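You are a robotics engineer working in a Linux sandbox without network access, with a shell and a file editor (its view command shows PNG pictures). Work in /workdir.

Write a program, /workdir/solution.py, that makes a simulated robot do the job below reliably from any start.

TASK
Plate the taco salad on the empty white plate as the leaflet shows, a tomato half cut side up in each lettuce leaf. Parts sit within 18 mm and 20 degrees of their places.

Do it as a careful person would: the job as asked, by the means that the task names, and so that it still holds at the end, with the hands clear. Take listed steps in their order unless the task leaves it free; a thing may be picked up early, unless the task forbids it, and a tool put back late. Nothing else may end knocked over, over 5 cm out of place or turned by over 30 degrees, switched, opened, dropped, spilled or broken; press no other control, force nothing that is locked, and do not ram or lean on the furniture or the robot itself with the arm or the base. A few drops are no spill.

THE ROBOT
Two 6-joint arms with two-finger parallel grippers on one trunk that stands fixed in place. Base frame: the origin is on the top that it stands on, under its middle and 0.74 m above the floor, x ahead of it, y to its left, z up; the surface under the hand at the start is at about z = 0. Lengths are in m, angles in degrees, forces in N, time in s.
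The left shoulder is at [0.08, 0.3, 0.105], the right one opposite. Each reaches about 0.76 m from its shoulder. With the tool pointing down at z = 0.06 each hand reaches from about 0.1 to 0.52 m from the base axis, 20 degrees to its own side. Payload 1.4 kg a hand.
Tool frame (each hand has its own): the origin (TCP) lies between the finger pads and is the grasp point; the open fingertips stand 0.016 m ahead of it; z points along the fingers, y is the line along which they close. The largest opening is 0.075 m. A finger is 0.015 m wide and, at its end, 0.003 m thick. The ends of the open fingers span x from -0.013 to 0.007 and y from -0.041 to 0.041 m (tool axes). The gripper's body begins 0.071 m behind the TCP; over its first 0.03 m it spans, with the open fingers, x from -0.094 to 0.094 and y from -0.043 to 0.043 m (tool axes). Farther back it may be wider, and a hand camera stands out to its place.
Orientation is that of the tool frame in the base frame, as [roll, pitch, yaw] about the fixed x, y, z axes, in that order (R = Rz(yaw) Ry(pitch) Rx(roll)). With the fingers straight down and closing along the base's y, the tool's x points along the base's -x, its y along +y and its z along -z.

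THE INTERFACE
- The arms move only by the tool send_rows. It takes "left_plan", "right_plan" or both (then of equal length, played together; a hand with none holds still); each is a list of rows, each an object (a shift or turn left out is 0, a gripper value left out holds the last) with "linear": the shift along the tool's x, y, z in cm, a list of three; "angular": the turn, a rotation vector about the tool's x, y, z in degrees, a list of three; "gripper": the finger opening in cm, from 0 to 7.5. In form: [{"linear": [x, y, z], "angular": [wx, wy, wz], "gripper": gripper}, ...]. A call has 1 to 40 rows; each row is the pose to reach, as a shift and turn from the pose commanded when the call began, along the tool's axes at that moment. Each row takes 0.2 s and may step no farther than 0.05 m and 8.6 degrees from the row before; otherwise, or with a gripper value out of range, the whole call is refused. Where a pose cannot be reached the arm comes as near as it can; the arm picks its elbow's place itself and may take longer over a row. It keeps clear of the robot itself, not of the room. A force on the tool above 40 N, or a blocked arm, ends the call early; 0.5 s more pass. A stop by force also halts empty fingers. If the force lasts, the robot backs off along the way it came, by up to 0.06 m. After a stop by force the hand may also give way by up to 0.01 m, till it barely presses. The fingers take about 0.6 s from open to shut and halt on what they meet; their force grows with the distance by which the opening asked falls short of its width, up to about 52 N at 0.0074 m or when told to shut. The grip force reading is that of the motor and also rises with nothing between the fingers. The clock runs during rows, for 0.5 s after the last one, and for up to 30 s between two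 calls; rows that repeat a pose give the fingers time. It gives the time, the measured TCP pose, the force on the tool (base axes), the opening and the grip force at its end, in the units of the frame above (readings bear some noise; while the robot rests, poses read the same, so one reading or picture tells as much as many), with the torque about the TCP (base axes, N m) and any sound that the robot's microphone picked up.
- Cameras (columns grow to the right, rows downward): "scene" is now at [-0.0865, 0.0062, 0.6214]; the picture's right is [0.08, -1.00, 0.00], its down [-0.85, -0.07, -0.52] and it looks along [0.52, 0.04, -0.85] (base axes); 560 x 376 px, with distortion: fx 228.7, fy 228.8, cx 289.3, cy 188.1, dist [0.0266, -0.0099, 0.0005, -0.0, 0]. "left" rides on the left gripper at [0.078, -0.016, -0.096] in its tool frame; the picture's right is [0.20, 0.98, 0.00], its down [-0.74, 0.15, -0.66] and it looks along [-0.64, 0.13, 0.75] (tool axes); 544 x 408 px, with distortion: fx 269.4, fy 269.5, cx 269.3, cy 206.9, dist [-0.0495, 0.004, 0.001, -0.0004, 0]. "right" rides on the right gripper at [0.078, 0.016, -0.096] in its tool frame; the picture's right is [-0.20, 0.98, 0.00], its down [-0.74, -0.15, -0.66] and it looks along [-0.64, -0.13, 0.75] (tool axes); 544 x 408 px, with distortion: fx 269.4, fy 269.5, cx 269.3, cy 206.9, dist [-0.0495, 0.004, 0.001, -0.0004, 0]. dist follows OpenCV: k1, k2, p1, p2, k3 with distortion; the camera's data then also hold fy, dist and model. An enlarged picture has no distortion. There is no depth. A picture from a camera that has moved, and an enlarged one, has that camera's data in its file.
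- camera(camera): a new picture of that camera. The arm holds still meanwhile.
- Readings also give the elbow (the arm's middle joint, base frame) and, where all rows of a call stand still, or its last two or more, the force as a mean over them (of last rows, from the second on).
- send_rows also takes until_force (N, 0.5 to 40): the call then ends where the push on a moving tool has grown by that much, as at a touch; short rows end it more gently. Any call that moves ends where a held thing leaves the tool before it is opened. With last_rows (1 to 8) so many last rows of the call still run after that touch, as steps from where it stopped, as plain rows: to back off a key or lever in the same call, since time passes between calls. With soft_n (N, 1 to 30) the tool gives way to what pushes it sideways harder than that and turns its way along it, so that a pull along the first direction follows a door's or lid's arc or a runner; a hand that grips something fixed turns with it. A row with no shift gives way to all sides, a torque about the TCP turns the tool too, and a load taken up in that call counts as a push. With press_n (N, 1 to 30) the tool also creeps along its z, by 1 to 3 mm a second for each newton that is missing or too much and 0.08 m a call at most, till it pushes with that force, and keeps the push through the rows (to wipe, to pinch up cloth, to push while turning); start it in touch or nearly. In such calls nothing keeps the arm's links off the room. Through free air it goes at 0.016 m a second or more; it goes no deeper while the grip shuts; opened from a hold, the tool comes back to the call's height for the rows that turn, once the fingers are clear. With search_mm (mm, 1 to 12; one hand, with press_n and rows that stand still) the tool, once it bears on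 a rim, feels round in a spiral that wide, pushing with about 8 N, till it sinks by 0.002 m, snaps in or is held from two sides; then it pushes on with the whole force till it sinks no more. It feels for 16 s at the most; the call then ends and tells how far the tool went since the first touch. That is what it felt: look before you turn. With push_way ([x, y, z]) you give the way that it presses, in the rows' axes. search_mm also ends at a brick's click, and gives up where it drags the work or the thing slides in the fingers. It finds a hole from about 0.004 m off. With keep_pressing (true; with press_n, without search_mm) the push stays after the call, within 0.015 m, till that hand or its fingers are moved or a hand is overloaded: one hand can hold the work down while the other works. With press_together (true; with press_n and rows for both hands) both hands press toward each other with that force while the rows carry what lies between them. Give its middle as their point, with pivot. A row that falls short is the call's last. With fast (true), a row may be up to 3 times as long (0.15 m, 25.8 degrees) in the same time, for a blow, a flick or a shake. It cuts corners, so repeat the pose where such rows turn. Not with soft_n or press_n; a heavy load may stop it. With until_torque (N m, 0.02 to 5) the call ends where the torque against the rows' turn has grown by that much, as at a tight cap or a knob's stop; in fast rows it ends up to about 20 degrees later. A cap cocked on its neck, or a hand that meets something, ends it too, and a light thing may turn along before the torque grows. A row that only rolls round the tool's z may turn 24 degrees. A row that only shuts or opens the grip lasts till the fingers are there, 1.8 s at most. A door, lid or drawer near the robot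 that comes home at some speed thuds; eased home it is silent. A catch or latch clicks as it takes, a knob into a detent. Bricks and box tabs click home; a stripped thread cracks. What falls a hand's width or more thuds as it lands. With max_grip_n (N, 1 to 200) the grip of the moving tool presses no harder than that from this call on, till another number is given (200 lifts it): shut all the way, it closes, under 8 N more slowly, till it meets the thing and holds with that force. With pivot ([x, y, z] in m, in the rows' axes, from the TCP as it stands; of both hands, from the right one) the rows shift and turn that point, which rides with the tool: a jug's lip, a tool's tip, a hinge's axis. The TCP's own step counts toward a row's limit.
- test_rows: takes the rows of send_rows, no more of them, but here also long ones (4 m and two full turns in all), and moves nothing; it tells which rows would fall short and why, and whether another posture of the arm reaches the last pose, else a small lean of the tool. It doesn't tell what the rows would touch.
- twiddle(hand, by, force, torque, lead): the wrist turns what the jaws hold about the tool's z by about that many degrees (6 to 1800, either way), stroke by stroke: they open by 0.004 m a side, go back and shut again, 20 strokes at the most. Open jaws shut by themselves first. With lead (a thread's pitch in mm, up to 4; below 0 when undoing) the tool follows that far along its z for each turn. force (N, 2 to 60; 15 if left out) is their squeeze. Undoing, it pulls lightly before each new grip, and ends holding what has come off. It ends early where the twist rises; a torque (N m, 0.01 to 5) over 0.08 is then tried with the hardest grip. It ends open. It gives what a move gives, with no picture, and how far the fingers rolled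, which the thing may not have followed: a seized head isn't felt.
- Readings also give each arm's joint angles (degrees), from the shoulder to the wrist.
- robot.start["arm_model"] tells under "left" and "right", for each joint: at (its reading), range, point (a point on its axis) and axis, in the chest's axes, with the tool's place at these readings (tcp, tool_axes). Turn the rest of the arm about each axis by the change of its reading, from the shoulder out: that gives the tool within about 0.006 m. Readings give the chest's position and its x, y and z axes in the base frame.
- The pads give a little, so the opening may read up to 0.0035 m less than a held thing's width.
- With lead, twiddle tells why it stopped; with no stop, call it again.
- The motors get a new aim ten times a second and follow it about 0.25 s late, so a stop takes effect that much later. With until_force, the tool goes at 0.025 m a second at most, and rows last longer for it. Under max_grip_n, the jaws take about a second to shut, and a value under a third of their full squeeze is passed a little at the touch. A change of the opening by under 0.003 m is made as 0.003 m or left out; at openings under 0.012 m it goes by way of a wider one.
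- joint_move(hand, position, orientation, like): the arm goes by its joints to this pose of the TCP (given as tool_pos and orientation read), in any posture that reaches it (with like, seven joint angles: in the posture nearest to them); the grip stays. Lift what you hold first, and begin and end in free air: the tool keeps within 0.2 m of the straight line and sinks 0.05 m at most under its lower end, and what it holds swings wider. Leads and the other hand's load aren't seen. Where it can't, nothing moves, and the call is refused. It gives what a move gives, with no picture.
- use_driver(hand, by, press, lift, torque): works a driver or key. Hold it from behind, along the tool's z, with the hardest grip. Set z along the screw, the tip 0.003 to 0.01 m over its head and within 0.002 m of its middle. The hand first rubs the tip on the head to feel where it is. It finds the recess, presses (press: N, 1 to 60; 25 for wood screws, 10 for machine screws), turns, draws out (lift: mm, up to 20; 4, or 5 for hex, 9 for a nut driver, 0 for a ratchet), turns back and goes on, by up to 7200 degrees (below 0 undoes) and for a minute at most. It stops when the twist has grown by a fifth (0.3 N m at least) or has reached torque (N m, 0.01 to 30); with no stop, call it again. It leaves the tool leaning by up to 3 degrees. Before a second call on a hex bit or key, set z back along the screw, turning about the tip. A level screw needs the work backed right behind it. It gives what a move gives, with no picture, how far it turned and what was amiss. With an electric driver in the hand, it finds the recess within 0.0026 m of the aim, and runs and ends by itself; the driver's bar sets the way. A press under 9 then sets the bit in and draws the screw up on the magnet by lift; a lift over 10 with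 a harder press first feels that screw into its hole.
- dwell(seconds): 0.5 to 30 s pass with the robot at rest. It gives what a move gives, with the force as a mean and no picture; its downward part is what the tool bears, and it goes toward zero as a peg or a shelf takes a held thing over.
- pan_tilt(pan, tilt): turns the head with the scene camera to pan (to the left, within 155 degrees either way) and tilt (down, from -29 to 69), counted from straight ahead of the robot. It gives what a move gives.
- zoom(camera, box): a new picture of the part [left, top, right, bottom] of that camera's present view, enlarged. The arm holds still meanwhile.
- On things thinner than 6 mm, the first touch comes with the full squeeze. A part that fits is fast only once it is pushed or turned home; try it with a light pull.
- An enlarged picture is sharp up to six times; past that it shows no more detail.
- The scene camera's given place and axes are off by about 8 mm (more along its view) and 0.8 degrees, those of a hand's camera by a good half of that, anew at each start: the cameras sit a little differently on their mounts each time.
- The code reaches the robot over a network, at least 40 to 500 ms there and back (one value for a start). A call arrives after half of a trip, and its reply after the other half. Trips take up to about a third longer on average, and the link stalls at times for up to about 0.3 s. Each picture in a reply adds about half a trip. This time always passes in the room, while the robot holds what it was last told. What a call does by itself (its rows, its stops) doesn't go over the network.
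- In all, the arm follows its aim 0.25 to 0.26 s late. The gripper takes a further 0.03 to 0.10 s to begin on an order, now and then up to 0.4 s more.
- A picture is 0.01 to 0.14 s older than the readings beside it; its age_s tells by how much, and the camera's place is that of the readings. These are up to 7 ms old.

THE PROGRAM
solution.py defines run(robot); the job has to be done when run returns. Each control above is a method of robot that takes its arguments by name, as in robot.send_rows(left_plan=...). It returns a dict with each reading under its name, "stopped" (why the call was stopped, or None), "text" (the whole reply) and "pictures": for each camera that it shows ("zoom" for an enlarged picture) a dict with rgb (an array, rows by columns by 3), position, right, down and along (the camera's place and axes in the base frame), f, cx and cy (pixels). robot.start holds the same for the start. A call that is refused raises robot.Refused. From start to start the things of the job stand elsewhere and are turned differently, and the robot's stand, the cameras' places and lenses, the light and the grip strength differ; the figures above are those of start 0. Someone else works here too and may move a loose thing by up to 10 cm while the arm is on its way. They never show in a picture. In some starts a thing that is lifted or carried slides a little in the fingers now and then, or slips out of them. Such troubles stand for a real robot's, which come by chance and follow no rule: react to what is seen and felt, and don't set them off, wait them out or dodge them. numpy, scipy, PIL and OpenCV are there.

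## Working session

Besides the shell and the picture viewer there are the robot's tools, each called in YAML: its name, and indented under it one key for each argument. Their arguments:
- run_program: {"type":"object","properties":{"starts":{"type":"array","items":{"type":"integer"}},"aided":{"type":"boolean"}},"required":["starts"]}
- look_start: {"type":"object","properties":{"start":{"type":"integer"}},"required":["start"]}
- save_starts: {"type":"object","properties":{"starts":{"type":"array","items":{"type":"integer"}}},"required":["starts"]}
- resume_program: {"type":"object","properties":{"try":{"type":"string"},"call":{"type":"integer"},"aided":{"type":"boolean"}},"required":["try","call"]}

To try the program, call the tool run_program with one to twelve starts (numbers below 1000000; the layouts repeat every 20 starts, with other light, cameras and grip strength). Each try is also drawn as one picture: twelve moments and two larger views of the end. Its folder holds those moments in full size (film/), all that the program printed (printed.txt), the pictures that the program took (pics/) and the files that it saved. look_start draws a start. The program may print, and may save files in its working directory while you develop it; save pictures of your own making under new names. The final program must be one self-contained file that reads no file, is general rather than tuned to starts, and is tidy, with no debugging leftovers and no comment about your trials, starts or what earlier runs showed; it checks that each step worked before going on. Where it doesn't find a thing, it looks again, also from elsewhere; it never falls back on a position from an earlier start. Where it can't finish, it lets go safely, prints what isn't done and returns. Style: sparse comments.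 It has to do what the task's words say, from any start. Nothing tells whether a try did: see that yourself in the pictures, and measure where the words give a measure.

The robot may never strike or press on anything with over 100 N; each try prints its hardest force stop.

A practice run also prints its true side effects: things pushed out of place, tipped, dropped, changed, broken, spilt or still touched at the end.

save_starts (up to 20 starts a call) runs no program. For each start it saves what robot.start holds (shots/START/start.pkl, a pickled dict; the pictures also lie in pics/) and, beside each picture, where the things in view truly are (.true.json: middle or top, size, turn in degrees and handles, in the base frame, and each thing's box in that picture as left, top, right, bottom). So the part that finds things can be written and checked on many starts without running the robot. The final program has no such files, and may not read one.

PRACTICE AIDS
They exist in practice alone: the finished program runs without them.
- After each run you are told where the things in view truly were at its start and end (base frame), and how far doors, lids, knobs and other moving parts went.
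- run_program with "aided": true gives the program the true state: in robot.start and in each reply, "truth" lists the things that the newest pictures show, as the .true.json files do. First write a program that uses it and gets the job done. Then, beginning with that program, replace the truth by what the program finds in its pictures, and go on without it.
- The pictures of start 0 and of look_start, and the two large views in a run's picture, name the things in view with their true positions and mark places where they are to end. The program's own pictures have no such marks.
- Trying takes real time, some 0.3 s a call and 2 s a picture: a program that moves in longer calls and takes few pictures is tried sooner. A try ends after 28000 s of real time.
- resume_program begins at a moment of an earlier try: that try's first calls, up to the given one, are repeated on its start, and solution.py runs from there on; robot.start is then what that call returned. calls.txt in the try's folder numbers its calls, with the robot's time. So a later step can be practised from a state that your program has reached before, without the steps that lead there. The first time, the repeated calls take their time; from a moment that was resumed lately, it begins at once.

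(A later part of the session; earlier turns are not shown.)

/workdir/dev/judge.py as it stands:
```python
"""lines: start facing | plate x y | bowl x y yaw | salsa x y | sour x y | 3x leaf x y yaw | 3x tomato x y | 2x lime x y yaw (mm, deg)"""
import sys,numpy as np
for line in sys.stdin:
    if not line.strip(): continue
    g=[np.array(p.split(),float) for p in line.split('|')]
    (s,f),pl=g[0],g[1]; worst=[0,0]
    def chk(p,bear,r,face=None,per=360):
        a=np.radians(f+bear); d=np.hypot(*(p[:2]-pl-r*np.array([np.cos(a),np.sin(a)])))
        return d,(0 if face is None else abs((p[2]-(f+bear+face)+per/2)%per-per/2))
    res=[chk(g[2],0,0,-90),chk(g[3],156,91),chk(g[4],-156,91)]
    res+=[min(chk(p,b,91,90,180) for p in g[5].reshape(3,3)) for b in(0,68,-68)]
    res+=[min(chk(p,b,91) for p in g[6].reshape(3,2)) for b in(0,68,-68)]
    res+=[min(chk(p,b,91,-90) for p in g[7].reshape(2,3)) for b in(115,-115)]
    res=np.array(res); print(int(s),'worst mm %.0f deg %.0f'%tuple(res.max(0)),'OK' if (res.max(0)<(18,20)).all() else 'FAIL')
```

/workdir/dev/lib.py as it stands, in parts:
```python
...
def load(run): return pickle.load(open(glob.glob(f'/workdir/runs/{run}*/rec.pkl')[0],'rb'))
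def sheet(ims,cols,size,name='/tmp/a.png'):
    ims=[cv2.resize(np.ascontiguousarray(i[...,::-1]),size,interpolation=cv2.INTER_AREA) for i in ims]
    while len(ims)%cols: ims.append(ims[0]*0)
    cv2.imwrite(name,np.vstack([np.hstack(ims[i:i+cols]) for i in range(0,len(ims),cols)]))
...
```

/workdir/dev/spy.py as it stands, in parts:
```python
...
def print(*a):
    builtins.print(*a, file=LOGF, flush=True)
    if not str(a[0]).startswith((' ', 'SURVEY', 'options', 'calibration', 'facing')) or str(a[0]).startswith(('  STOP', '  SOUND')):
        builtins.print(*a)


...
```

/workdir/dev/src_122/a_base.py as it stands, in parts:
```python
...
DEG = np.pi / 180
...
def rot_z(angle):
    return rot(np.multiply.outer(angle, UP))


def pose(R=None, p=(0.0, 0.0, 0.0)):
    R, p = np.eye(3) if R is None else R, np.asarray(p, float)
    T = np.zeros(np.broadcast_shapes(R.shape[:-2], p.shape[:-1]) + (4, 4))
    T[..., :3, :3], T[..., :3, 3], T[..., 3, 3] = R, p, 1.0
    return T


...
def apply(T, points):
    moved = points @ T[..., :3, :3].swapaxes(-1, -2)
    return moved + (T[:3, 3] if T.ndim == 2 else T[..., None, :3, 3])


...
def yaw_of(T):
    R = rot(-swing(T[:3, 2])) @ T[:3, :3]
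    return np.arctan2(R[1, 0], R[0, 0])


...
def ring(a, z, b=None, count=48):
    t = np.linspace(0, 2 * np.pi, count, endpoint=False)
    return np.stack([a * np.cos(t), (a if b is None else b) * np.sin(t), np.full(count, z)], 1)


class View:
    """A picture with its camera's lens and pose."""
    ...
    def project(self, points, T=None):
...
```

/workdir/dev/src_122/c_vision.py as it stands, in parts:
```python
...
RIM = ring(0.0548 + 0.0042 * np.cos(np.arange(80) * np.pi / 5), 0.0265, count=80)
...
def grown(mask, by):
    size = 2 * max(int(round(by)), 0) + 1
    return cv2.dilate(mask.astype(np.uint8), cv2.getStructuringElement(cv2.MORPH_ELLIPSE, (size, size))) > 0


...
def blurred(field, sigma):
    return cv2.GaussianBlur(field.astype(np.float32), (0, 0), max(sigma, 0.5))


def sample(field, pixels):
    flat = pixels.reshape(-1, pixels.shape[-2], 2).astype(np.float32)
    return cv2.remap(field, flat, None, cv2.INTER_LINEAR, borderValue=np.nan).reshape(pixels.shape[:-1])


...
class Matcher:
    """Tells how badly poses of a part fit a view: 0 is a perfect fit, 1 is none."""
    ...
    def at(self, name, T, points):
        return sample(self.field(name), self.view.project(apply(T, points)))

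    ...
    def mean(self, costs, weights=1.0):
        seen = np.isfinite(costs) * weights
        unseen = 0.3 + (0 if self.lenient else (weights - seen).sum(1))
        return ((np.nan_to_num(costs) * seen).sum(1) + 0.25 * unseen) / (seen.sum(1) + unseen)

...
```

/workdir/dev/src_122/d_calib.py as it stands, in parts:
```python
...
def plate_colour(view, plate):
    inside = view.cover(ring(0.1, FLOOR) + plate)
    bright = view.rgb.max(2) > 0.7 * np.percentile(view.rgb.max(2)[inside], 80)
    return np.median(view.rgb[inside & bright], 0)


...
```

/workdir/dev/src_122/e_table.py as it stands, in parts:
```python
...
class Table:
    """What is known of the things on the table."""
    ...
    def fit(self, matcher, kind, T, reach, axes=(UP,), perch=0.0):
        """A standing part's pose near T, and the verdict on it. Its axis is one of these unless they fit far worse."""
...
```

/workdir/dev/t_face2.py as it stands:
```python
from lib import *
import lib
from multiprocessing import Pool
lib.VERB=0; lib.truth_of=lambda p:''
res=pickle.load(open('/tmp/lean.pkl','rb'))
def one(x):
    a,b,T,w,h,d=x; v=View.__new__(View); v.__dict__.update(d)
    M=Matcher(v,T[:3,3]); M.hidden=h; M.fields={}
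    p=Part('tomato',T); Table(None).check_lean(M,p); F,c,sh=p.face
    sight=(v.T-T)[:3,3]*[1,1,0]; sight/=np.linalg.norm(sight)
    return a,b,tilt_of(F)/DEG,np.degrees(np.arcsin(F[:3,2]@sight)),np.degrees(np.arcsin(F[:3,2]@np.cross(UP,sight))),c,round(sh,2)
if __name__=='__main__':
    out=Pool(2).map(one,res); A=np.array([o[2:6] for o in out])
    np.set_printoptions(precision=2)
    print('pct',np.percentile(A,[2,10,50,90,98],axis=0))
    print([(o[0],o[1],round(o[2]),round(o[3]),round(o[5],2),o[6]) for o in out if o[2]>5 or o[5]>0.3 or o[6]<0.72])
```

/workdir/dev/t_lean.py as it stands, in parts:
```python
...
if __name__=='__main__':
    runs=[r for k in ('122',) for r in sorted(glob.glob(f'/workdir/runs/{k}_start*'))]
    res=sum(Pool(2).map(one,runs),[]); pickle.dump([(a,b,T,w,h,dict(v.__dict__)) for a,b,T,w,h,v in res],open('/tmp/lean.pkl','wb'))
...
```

View /tmp/a.png

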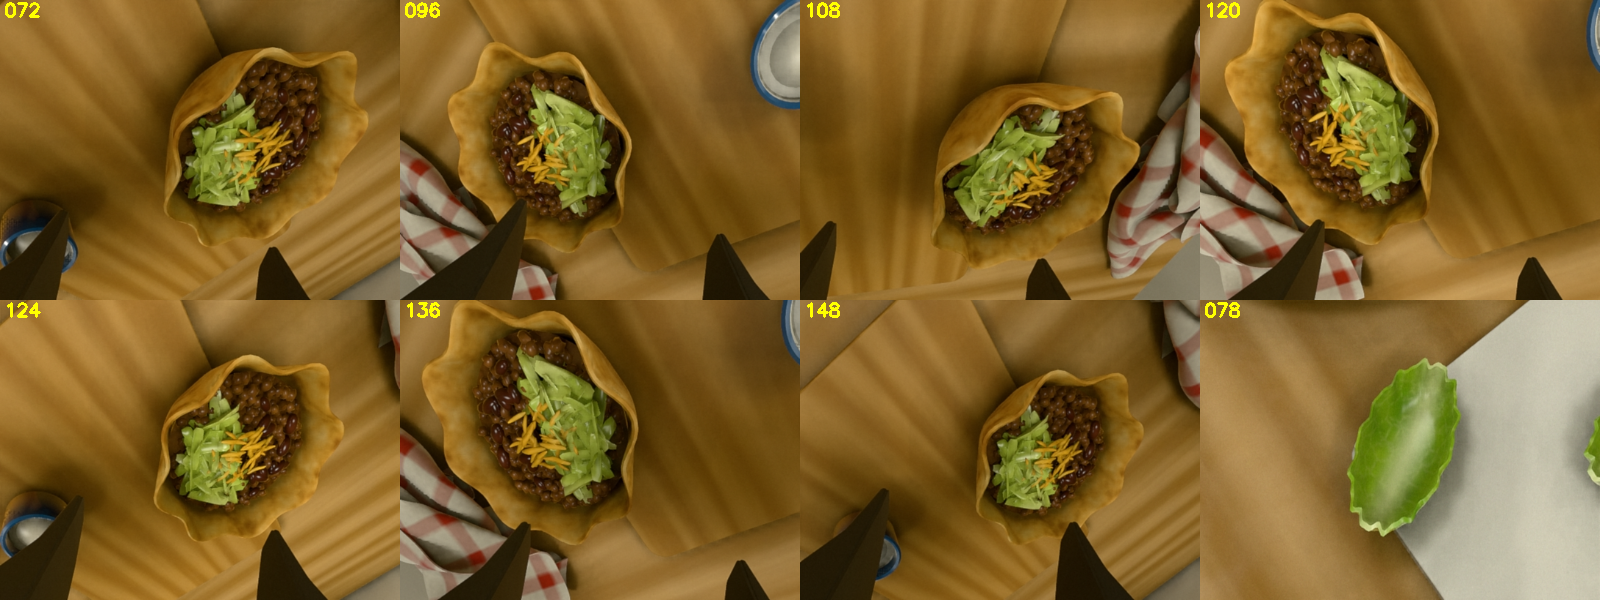

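```bash
cd /workdir/dev; cat > t_dim.py <<'EOF'
from lib import *
import json,lib
from PIL import Image
lib.VERB=0
r='/workdir/runs/122_start454/pics/'
def V(n,white=None):
    J=json.load(open(r+n+'.json')); J['rgb']=np.array(Image.open(r+n+'.png').convert('RGB'))
    if 'dist' not in J: J['dist']=np.zeros(5)
    return View(J,white)
white=np.mean([plate_colour(V(n+'_left'),np.array([0.39,0.113,0])) for n in ('010','014','017','021')],0); print(white)
t=Table(None); t.plate=np.array([0.39,0.113,0]); ims=[]
for n in '072 096 108 120 124 136 148'.split():
    v=V(n+'_zoom',white); v.height_doubt=0.01; v.blocked=grown(v.rgb.max(2)<32,2)&(np.arange(v.rgb.shape[0])[:,None]>0.62*v.rgb.shape[0])
    T=pose(rot_z(-158*DEG),[0.66,0.354,0.034]); M=Matcher(v,T[:3,3])
    T,verdict=t.fit(M,'bowl',T,0.012)
    g=blurred(v.rgb[...,1]/white[1],1)
    print(n,round(verdict,2),T[:3,3]*1e3,round(yaw_of(T)/DEG),'rim meat',round(float(np.nanmean(M.at('meat',T,RIM)>0)),2),'rim g',np.nanpercentile(sample(g,v.project(apply(T,RIM))),[10,50,90])*100,'meat g',np.nanpercentile(sample(g,v.project(apply(T,ring(0.034,0.005)[16:33]))),[10,50,90])*100)
    im=v.rgb.copy(); im[M.masks['meat']]//=2; im[...,2][M.masks['meat']]=160
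    cv2.polylines(im,[v.project(apply(T,RIM)).astype(np.int32)],True,(255,0,255),1); ims.append(im)
sheet(ims,4,(400,300))
EOF
python t_dim.py
```

```text
[201.  196.2 175.8]
072 0.48 [666.3 354.8  43.4] -160 rim meat 0.0 rim g [50.8 59.8 70.2] meat g [11.  15.7 30.5]
096 0.79 [667.3 355.5  36.2] -157 rim meat 0.06 rim g [34.  52.5 62.9] meat g [12.8 21.6 37.2]
108 0.63 [662.7 354.9  41. ] -159 rim meat 0.0 rim g [47.6 56.7 66.6] meat g [13.7 23.8 36.6]
120 1.03 [669.2 353.5  29.4] -159 rim meat 0.0 rim g [39.3 58.  70.6] meat g [13.2 21.1 57.8]
124 0.52 [664.6 357.5  43.3] -160 rim meat 0.0 rim g [51.4 62.8 73. ] meat g [10.  19.3 27.6]
136 0.61 [668.5 351.2  40.4] -161 rim meat 0.03 rim g [36.6 56.4 68.6] meat g [11.4 23.3 29.5]
148 0.47 [663.6 355.9  43.1] -160 rim meat 0.03 rim g [44.5 55.4 62.4] meat g [ 8.  16.9 25. ]
```

View /tmp/a.png

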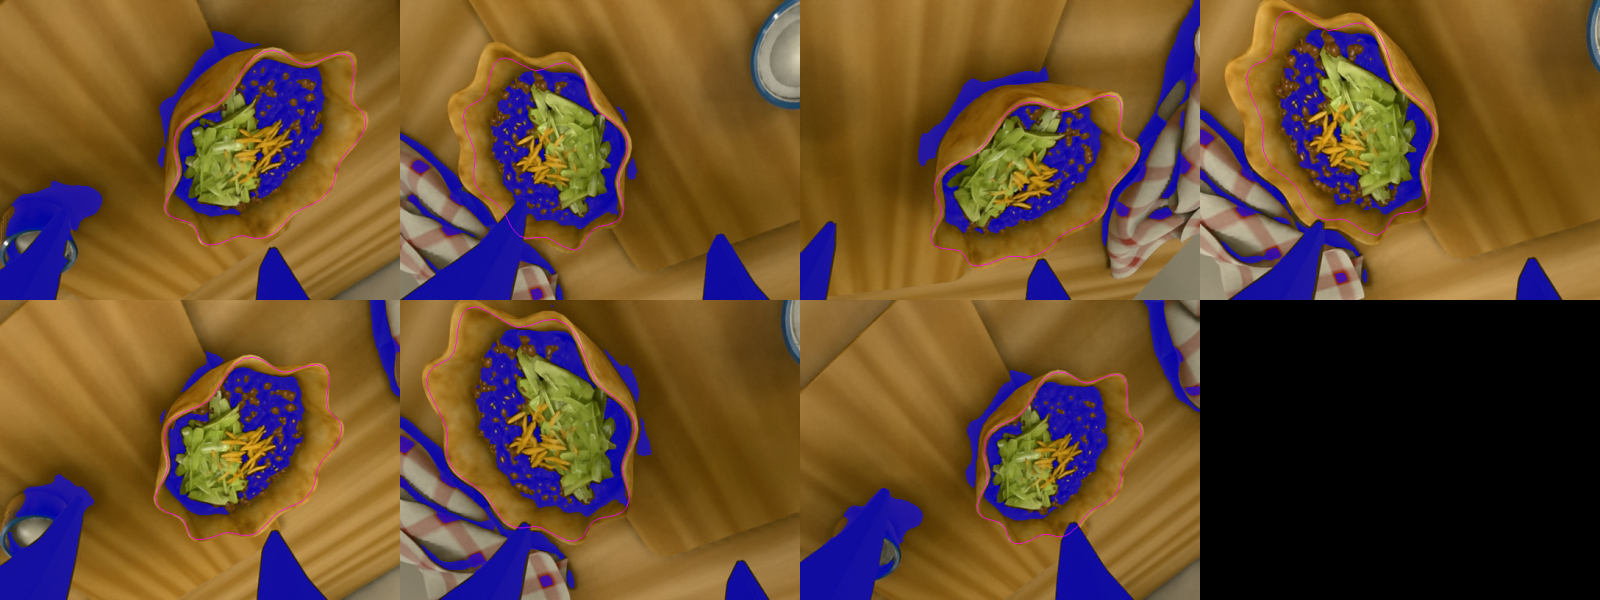

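```bash
cd /workdir; ./build.sh; echo "
del STEPS[1:]" >> solution.py; grep -n "height_doubt" src/*.py; sed -n 75,135p src/b_arm.py
```

```text
src/a_base.py:101:    height_doubt = 0  #D
src/a_base.py:111:        self.blocked, self.height_doubt = np.zeros(self.rgb.shape[:2], bool), 0.0
src/b_arm.py:119:        view.T, view.height_doubt = self.tool @ self.seat @ inv(self.read) @ view.given, 0.005
src/e_table.py:91:        return level, np.hypot(unsure, matcher.view.height_doubt)
src/g_main.py:291:            view.T, view.height_doubt = shifted(view.T, error), 0.002
    def take(self, reply):
        R = Rotation.from_euler('xyz', reply[self.side + '_orientation'], degrees=True).as_matrix()
        self.read = pose(R, reply[self.side + '_tool_pos'])
        self.width, self.squeeze = reply[self.side + '_gripper_width'], reply[self.side + '_grasp_force']
        self.reply = reply  #D

    def true_pose(self, read, offsets):
        q = self.chain.inverse(read)
        return self.chain.forward(q + offsets) @ inv(self.chain.forward(q)) @ read

    def error_at(self, T):
        """What the calibration is off by here, going by the errors seen nearby."""
        return sum((np.multiply.outer(np.exp(-((T[..., :2, 3] - spot) ** 2).sum(-1) / 0.2 ** 2), error)
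                    for spot, error in self.errors), np.zeros(3))

    def correct(self, error):
        """Notes that the hand is this far from where it was reckoned."""
        self.errors.append((self.true_pose(self.read, self.offsets)[:2, 3], error))

    def reckon(self, read):
        T = self.true_pose(read, self.offsets)
        return shifted(T, self.error_at(T))

    @property
    def tool(self):
        return self.reckon(self.read)

    def settle(self):
        """Waits till the arm has stopped swaying."""
        for _ in range(5):
            before = self.read
            self.take(self.robot.dwell(seconds=0.5))
            if np.linalg.norm((self.read - before)[:3, 3]) < 0.0015:
                return

    def look(self, points=None):
        """A view from the hand, enlarged on these points if any are given."""
        self.settle()
        if points is None:
            picture = self.robot.camera(camera=self.side)['pictures'][self.side]
        else:
            box = self.lens.box(apply(inv(self.tool @ self.seat), points))
            picture = self.robot.zoom(camera=self.side, box=box)['pictures']['zoom']
        view = View(picture, self.white)
        view.T, view.height_doubt = self.tool @ self.seat @ inv(self.read) @ view.given, 0.005
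        if self.white is not None:
            own = view.cover(apply(self.tool, RAIL))
            for side in (-1, 1):
                own |= view.cover(apply(self.tool, finger_points(self.width, side)))
            dark = (blurred(view.rgb, 0.8) / self.white).max(2) < 0.3
            view.blocked = grown(grown(own, view.focal[0] / 40) & dark, view.focal[0] / 130)
        return view

    def slack(self, T):
        """How far the wrist and the elbow, and how far all joints, stay from their limits. A straight arm sways."""
        q = self.chain.inverse(shifted(T, -self.error_at(T)))
        stretch = np.minimum(self.chain.limits[3, 1] - np.maximum(q[..., 3], q[..., 3] - self.offsets[3] - DEG),
                             (q[..., 2] - 20 * DEG) / 3) - self.reserve
        rest = np.minimum(self.chain.margin(q), self.chain.margin(q - self.offsets)) - 3 * DEG
        return stretch, np.minimum(stretch, rest)
```

run_program:
  starts: [454]
  aided: true

```text
start 454: the program ran to its end; ended at 188 s after 102 calls; force stops 0; side effects: none; picture: runs/123_start454/film.png
truly, at the start (base frame, m): serving plate middle [0.39, 0.113, 0.012], turned -138.0 degrees; filled tortilla bowl middle [0.66, 0.354, 0.034], turned -158.0 degrees; salsa pot middle [0.406, 0.377, 0.015], turned 48.0 degrees; sour cream pot middle [0.537, 0.289, 0.022], turned -126.0 degrees; lettuce leaf middle [0.169, 0.037, 0.018], turned 164.0 degrees; vine tomato half middle [0.044, -0.144, 0.01], turned -50.0 degrees; lettuce leaf middle [0.194, -0.087, 0.018], turned 135.0 degrees; vine tomato half middle [0.201, -0.277, 0.01], turned -179.0 degrees; lettuce leaf middle [0.296, -0.136, 0.018], turned -23.0 degrees; vine tomato half middle [0.17, -0.134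, 0.015], turned -135.0 degrees; lime wedge middle [0.11, -0.117, 0.019], turned -135.0 degrees; lime wedge middle [0.072, -0.078, 0.019], turned -129.0 degrees; prep board middle [0.606, 0.291, 0.004], turned -142.0 degrees; prep board middle [0.18, -0.103, 0.004], turned -135.0 degrees; plating leaflet middle [0.584, -0.093, 0.133], turned -135.0 degrees; checked tea towel middle [0.78, 0.472, 0.024], its own corners [[0.769, 0.411, 0.001], [0.706, 0.57, 0.001], [0.679, 0.478, 0.001], [0.956, 0.386, 0.001]], 17% lying open
truly, at the end (base frame, m): serving plate middle [0.39, 0.113, 0.012], turned -138.0 degrees; filled tortilla bowl middle [0.389, 0.111, 0.033], turned -136.0 degrees; salsa pot middle [0.406, 0.377, 0.015], turned 48.0 degrees; sour cream pot middle [0.537, 0.289, 0.022], turned -126.0 degrees; lettuce leaf middle [0.169, 0.037, 0.018], turned 164.0 degrees; vine tomato half middle [0.044, -0.144, 0.01], turned -50.0 degrees; lettuce leaf middle [0.194, -0.087, 0.018], turned 135.0 degrees; vine tomato half middle [0.201, -0.277, 0.01], turned -179.0 degrees; lettuce leaf middle [0.296, -0.136, 0.018], turned -23.0 degrees; vine tomato half middle [0.17, -0.134, 0.015], turned -135.0 degrees; lime wedge middle [0.11, -0.117, 0.019], turned -135.0 degrees; lime wedge middle [0.072, -0.078, 0.019], turned -129.0 degrees
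the bowl is not where it was; looking again
The taco salad is plated.
FINAL tries {} cpu 33
SCORE bow2/-1
```

```bash
cd /workdir; cp dev/final_122.py solution.py; cut -c1-220 runs/123_start454/log.txt; cd dev; python t_views.py 123_start454 hover; grep -h -B1 -A0 "hover bowl \(None\|False\)" ../runs/0[789]*/log.txt ../runs/1*/log.txt | grep hover | cut -c1-170 | head -20;  grep -c "bowl is not where" ../runs/{082,093,097,107,112,118,122}_*/printed.txt | grep -v ':0'
```

```text
calibration [ 0.7 -0.6  0.2  1.6  1.5  0.6] [(array([ 0.8, -0.1,  0.5,  1.3,  2.6,  1.3]), array([-5. , -0.7,  6.2])), (array([ 0.6,  0.1,  0.8, -0.1,  0.1, -2.5]), array([-2.8,  0.9, -3. ]))] 8.496345897393113
facing -44.93754935415698 -44.7 plate [384.5 114.8   0. ]
SURVEY 54 11  worst leaf 0.83 
options [(12.1, None, 'l', True), (1002.7, None, 'l', False)]
  hover bowl False (1.51 1.00) shift [0. 0. 0.] z 3.4 tilt 8 | err [-32.4  -4.8   0.7] yaw -8 ttilt 0 z 0.034
the bowl is not where it was; looking again
SURVEY 69 11  worst bowl 0.69 
options [(6.4, None, 'l', False), (1002.9, None, 'r', False)]
  hover bowl True (0.44 1.00) shift [-0.2 -4.4  4.4] z 6.9 tilt 0 | err [-3.   0.1 -0.1] yaw -0 ttilt 0 z 0.034
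  narrowed 0.0067 3.7
  canted 0.0067 3.2
  canted 0.0067 3.6
  shut True 0.0067 3.6 tilt 26 opening 29 elbow 71
  detour 8 1.14 0.46
  in hand 0.51 [-0.6  1.2 -0.7] [-0.8  0.2 -0.3] 0.0067 3.7 | err [-5.1 -0.1  1.4] yaw 0 ttilt 0 z 0.088
  rim [47, 47] 46 [-0.8  1.2 -0.5]
  set down 1.3 tilt 25 lean 0 off [0. 0. 0.] elbow 104
  rim [87, 85] 86 [-0.5 -0.2 -0.2]
  put (0.45 1.00) [-0.3 -1.3  2.1] yaw -1 tilt 0 | err [-6.1  2.   2.1] yaw 0 ttilt 0 z 0.033
SURVEY 101 11  worst leaf 0.5 bow1/3
The taco salad is plated.
FINAL tries {} cpu 33
SCORE bow2/-1
  hover bowl None (1.00 0.93) shift [0. 0. 0.] z 4.6 tilt 19 | err [  7.3 -21.4 -23.6] yaw 6 ttilt 0 z 0.064
  hover bowl None (1.19 0.97) shift [0. 0. 0.] z 4.1 tilt 19 | err [  8.1 -21.2 -24.1] yaw 6 ttilt 0 z 0.064
  hover bowl False (1.37 1.00) shift [0. 0. 0.] z 3.5 tilt 19 | err [  8.7 -20.8 -24.7] yaw 6 ttilt 0 z 0.064
  hover bowl False (1.51 1.00) shift [0. 0. 0.] z 3.4 tilt 8 | err [-32.4  -4.8   0.7] yaw -8 ttilt 0 z 0.034
../runs/122_start454/printed.txt:5
```

View /tmp/a.png

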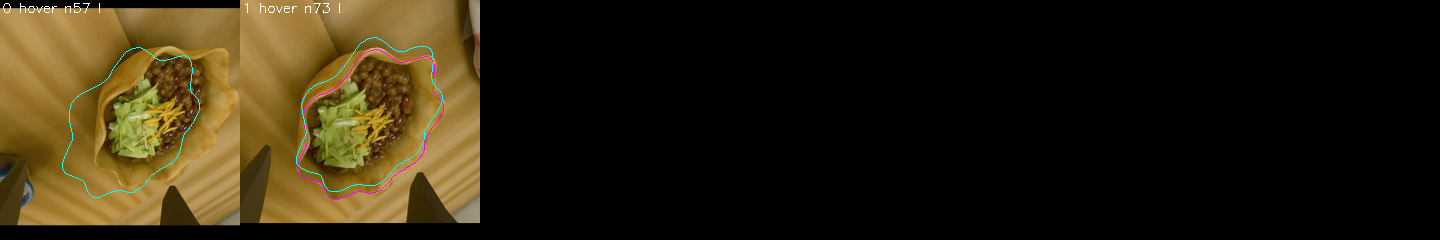

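```bash
cd /workdir; cmp solution.py runs/122_start467/solution.py && echo "final file restored"
```

```text
final file restored
```

run_program:
  starts: [474,480]

```text
start 474: the program ran to its end; ended at 736 s after 429 calls; force stops 0; side effects: none; picture: runs/124_start474/film.png
truly, at the start (base frame, m): serving plate middle [0.39, 0.113, 0.012], turned -138.0 degrees; filled tortilla bowl middle [0.66, 0.354, 0.034], turned -158.0 degrees; salsa pot middle [0.406, 0.377, 0.015], turned 48.0 degrees; sour cream pot middle [0.537, 0.289, 0.022], turned -126.0 degrees; lettuce leaf middle [0.169, 0.037, 0.018], turned 164.0 degrees; vine tomato half middle [0.044, -0.144, 0.01], turned -50.0 degrees; lettuce leaf middle [0.194, -0.087, 0.018], turned 135.0 degrees; vine tomato half middle [0.201, -0.277, 0.01], turned -179.0 degrees; lettuce leaf middle [0.296, -0.136, 0.018], turned -23.0 degrees; vine tomato half middle [0.17, -0.134, 0.015], turned -135.0 degrees; lime wedge middle [0.11, -0.117, 0.019], turned -135.0 degrees; lime wedge middle [0.072, -0.078, 0.019], turned -129.0 degrees; prep board middle [0.606, 0.291, 0.004], turned -142.0 degrees; prep board middle [0.18, -0.103, 0.004], turned -135.0 degrees; plating leaflet middle [0.584, -0.093, 0.133], turned -135.0 degrees; checked tea towel middle [0.78, 0.472, 0.024], its own corners [[0.769, 0.411, 0.001], [0.706, 0.57, 0.001], [0.679, 0.478, 0.001], [0.956, 0.386, 0.001]], 17% lying open
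truly, at the end (base frame, m): serving plate middle [0.39, 0.113, 0.012], turned -138.0 degrees; filled tortilla bowl middle [0.387, 0.11, 0.033], turned -133.0 degrees; salsa pot middle [0.357, 0.2, 0.021], turned 118.0 degrees; sour cream pot middle [0.304, 0.146, 0.021], turned -126.0 degrees; lettuce leaf middle [0.475, 0.15, 0.017], turned 115.0 degrees; vine tomato half middle [0.455, 0.045, 0.017], turned 104.0 degrees; lettuce leaf middle [0.456, 0.048, 0.017], turned 43.0 degrees; vine tomato half middle [0.477, 0.15, 0.017], turned 71.0 degrees; lettuce leaf middle [0.353, 0.026, 0.017], turned -23.0 degrees; vine tomato half middle [0.353, 0.025, 0.017], turned -125.0 degrees; lime wedge middle [0.306, 0.084, 0.018], turned 110.0 degrees; lime wedge middle [0.421, 0.198, 0.018], turned -21.0 degrees
The taco salad is plated.

start 480: the program ran to its end; ended at 710 s after 422 calls; force stops 0; side effects: none; picture: runs/124_start480/film.png
truly, at the start (base frame, m): serving plate middle [0.356, -0.005, 0.012], turned -93.0 degrees; filled tortilla bowl middle [0.444, 0.346, 0.034], turned -146.0 degrees; salsa pot middle [0.308, 0.285, 0.022], turned 76.0 degrees; sour cream pot middle [0.167, 0.245, 0.015], turned -65.0 degrees; lettuce leaf middle [0.235, -0.225, 0.018], turned 86.0 degrees; vine tomato half middle [0.488, -0.391, 0.011], turned 99.0 degrees; lettuce leaf middle [0.3, -0.225, 0.018], turned -93.0 degrees; vine tomato half middle [0.413, -0.346, 0.015], turned 135.0 degrees; lettuce leaf middle [0.433, -0.24, 0.018], turned -96.0 degrees; lime wedge middle [0.311, -0.355, 0.019], turned -90.0 degrees; lime wedge middle [0.256, -0.355, 0.019], turned -84.0 degrees; prep board middle [0.352, 0.29, 0.004],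 turned -96.0 degrees; prep board middle [0.35, -0.295, 0.004], turned -90.0 degrees; checked tea towel middle [0.367, 0.535, 0.024], its own corners [[0.404, 0.484, 0.001], [0.246, 0.552, 0.001], [0.293, 0.468, 0.001], [0.553, 0.599, 0.001]], 17% lying open; plating leaflet middle [0.625, 0.0, 0.133], turned -90.0 degrees
truly, at the end (base frame, m): serving plate middle [0.356, -0.005, 0.012], turned -93.0 degrees; filled tortilla bowl middle [0.356, -0.009, 0.033], turned -91.0 degrees; salsa pot middle [0.272, 0.031, 0.021], turned -118.0 degrees; sour cream pot middle [0.272, -0.043, 0.021], turned 127.0 degrees; lettuce leaf middle [0.391, -0.091, 0.017], turned 20.0 degrees; vine tomato half middle [0.391, 0.086, 0.017], turned -178.0 degrees; lettuce leaf middle [0.451, -0.003, 0.017], turned -89.0 degrees; vine tomato half middle [0.392, -0.092, 0.017], turned 170.0 degrees; lettuce leaf middle [0.391, 0.088, 0.017], turned -23.0 degrees; vine tomato half middle [0.454, -0.003, 0.017], turned -162.0 degrees; lime wedge middle [0.319, 0.079, 0.018], turned 26.0 degrees; lime wedge middle [0.317, -0.089, 0.018], turned 155.0 degrees; checked tea towel middle [0.367, 0.535, 0.024], its own corners [[0.404, 0.484, 0.001], [0.246, 0.552, 0.001], [0.293, 0.468, 0.001], [0.553, 0.599, 0.001]], 17% lying open
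The taco salad is plated.
```

```bash
cd /workdir/dev; python judge.py <<'EOF'
474 -45|390 113|387 110 -133|357 200|304 146|475 150 115 456 48 43 353 26 -23|455 45 477 150 353 25|306 84 110 421 198 -21
480 0|356 -5|356 -9 -91|272 31|272 -43|391 -91 20 451 -3 -89 391 88 -23|391 86 392 -92 454 -3|319 79 26 317 -89 155
EOF
sed -i "s/for k in ('122',)/for k in ('124',)/" t_lean.py; python t_lean.py >/dev/null; sed -i 's/o\[2\]>5 or o\[5\]>0.3 or o\[6\]<0.72/True/' t_face2.py; python t_face2.py | tail -1
cd ..; python - <<'EOF'
import glob,os
from PIL import Image
M=Image.new('RGB',(1120,380))
for i,r in enumerate(sorted(glob.glob('runs/124_start*'))):
    n=max(int(os.path.basename(f).split('_')[0]) for f in glob.glob(r+'/pics/*_scene.png'))
    M.paste(Image.open(r+'/pics/%03d_zoom.png'%(n+1)).convert('RGB'),(i*560,0))
M.save('dev/ends_124.png')
EOF
cmp solution.py runs/124_start480/solution.py && echo same; head -14 solution.py; tail -18 solution.py
```

```text
474 worst mm 4 deg 2 OK
480 worst mm 9 deg 2 OK
[('124_start474', 0, 1, 1, 0.15, 1.0), ('124_start474', 68, 1, 0, 0.17, 0.99), ('124_start474', -68, 1, 1, 0.16, 1.0), ('124_start480', 0, 4, 4, 0.18, 0.91), ('124_start480', 68, 2, 2, 0.16, 1.0), ('124_start480', -68, 5, 5, 0.18, 1.0)]
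same
"""Plates the taco salad as the leaflet shows."""
import contextlib
import copy

import cv2
import numpy as np
from scipy.optimize import least_squares
from scipy.spatial.transform import Rotation

DEG = np.pi / 180
UP = np.array([0.0, 0.0, 1.0])
DOWN = np.diag([-1.0, 1.0, -1.0])


        return arm.squeeze > 1.8 and arm.width < 0.011
    return arm.squeeze >= TOUCH and -0.011 < arm.width - WIDTH[part.kind] < 0.005


def run(robot):
    cook = Cook(robot)
    try:
        cook.prepare()
        cook.work()
        if cook.undone():
            cook.tries.update(dict.fromkeys(cook.undone(), MOST_TRIES - 2))
            cook.work()
    except (Trouble, robot.Refused) as trouble:
        print(f'Giving up: {trouble}')
    with contextlib.suppress(Trouble, robot.Refused):
        cook.park()
    undone = [name_of(place) for place in cook.undone()]
    print('Not done: ' + ', '.join(undone) if undone else 'The taco salad is plated.')
```

View /workdir/dev/ends_124.png

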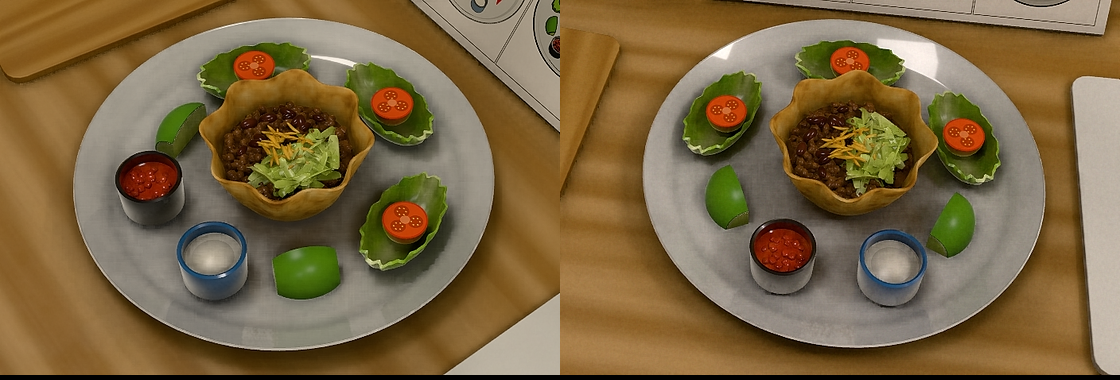

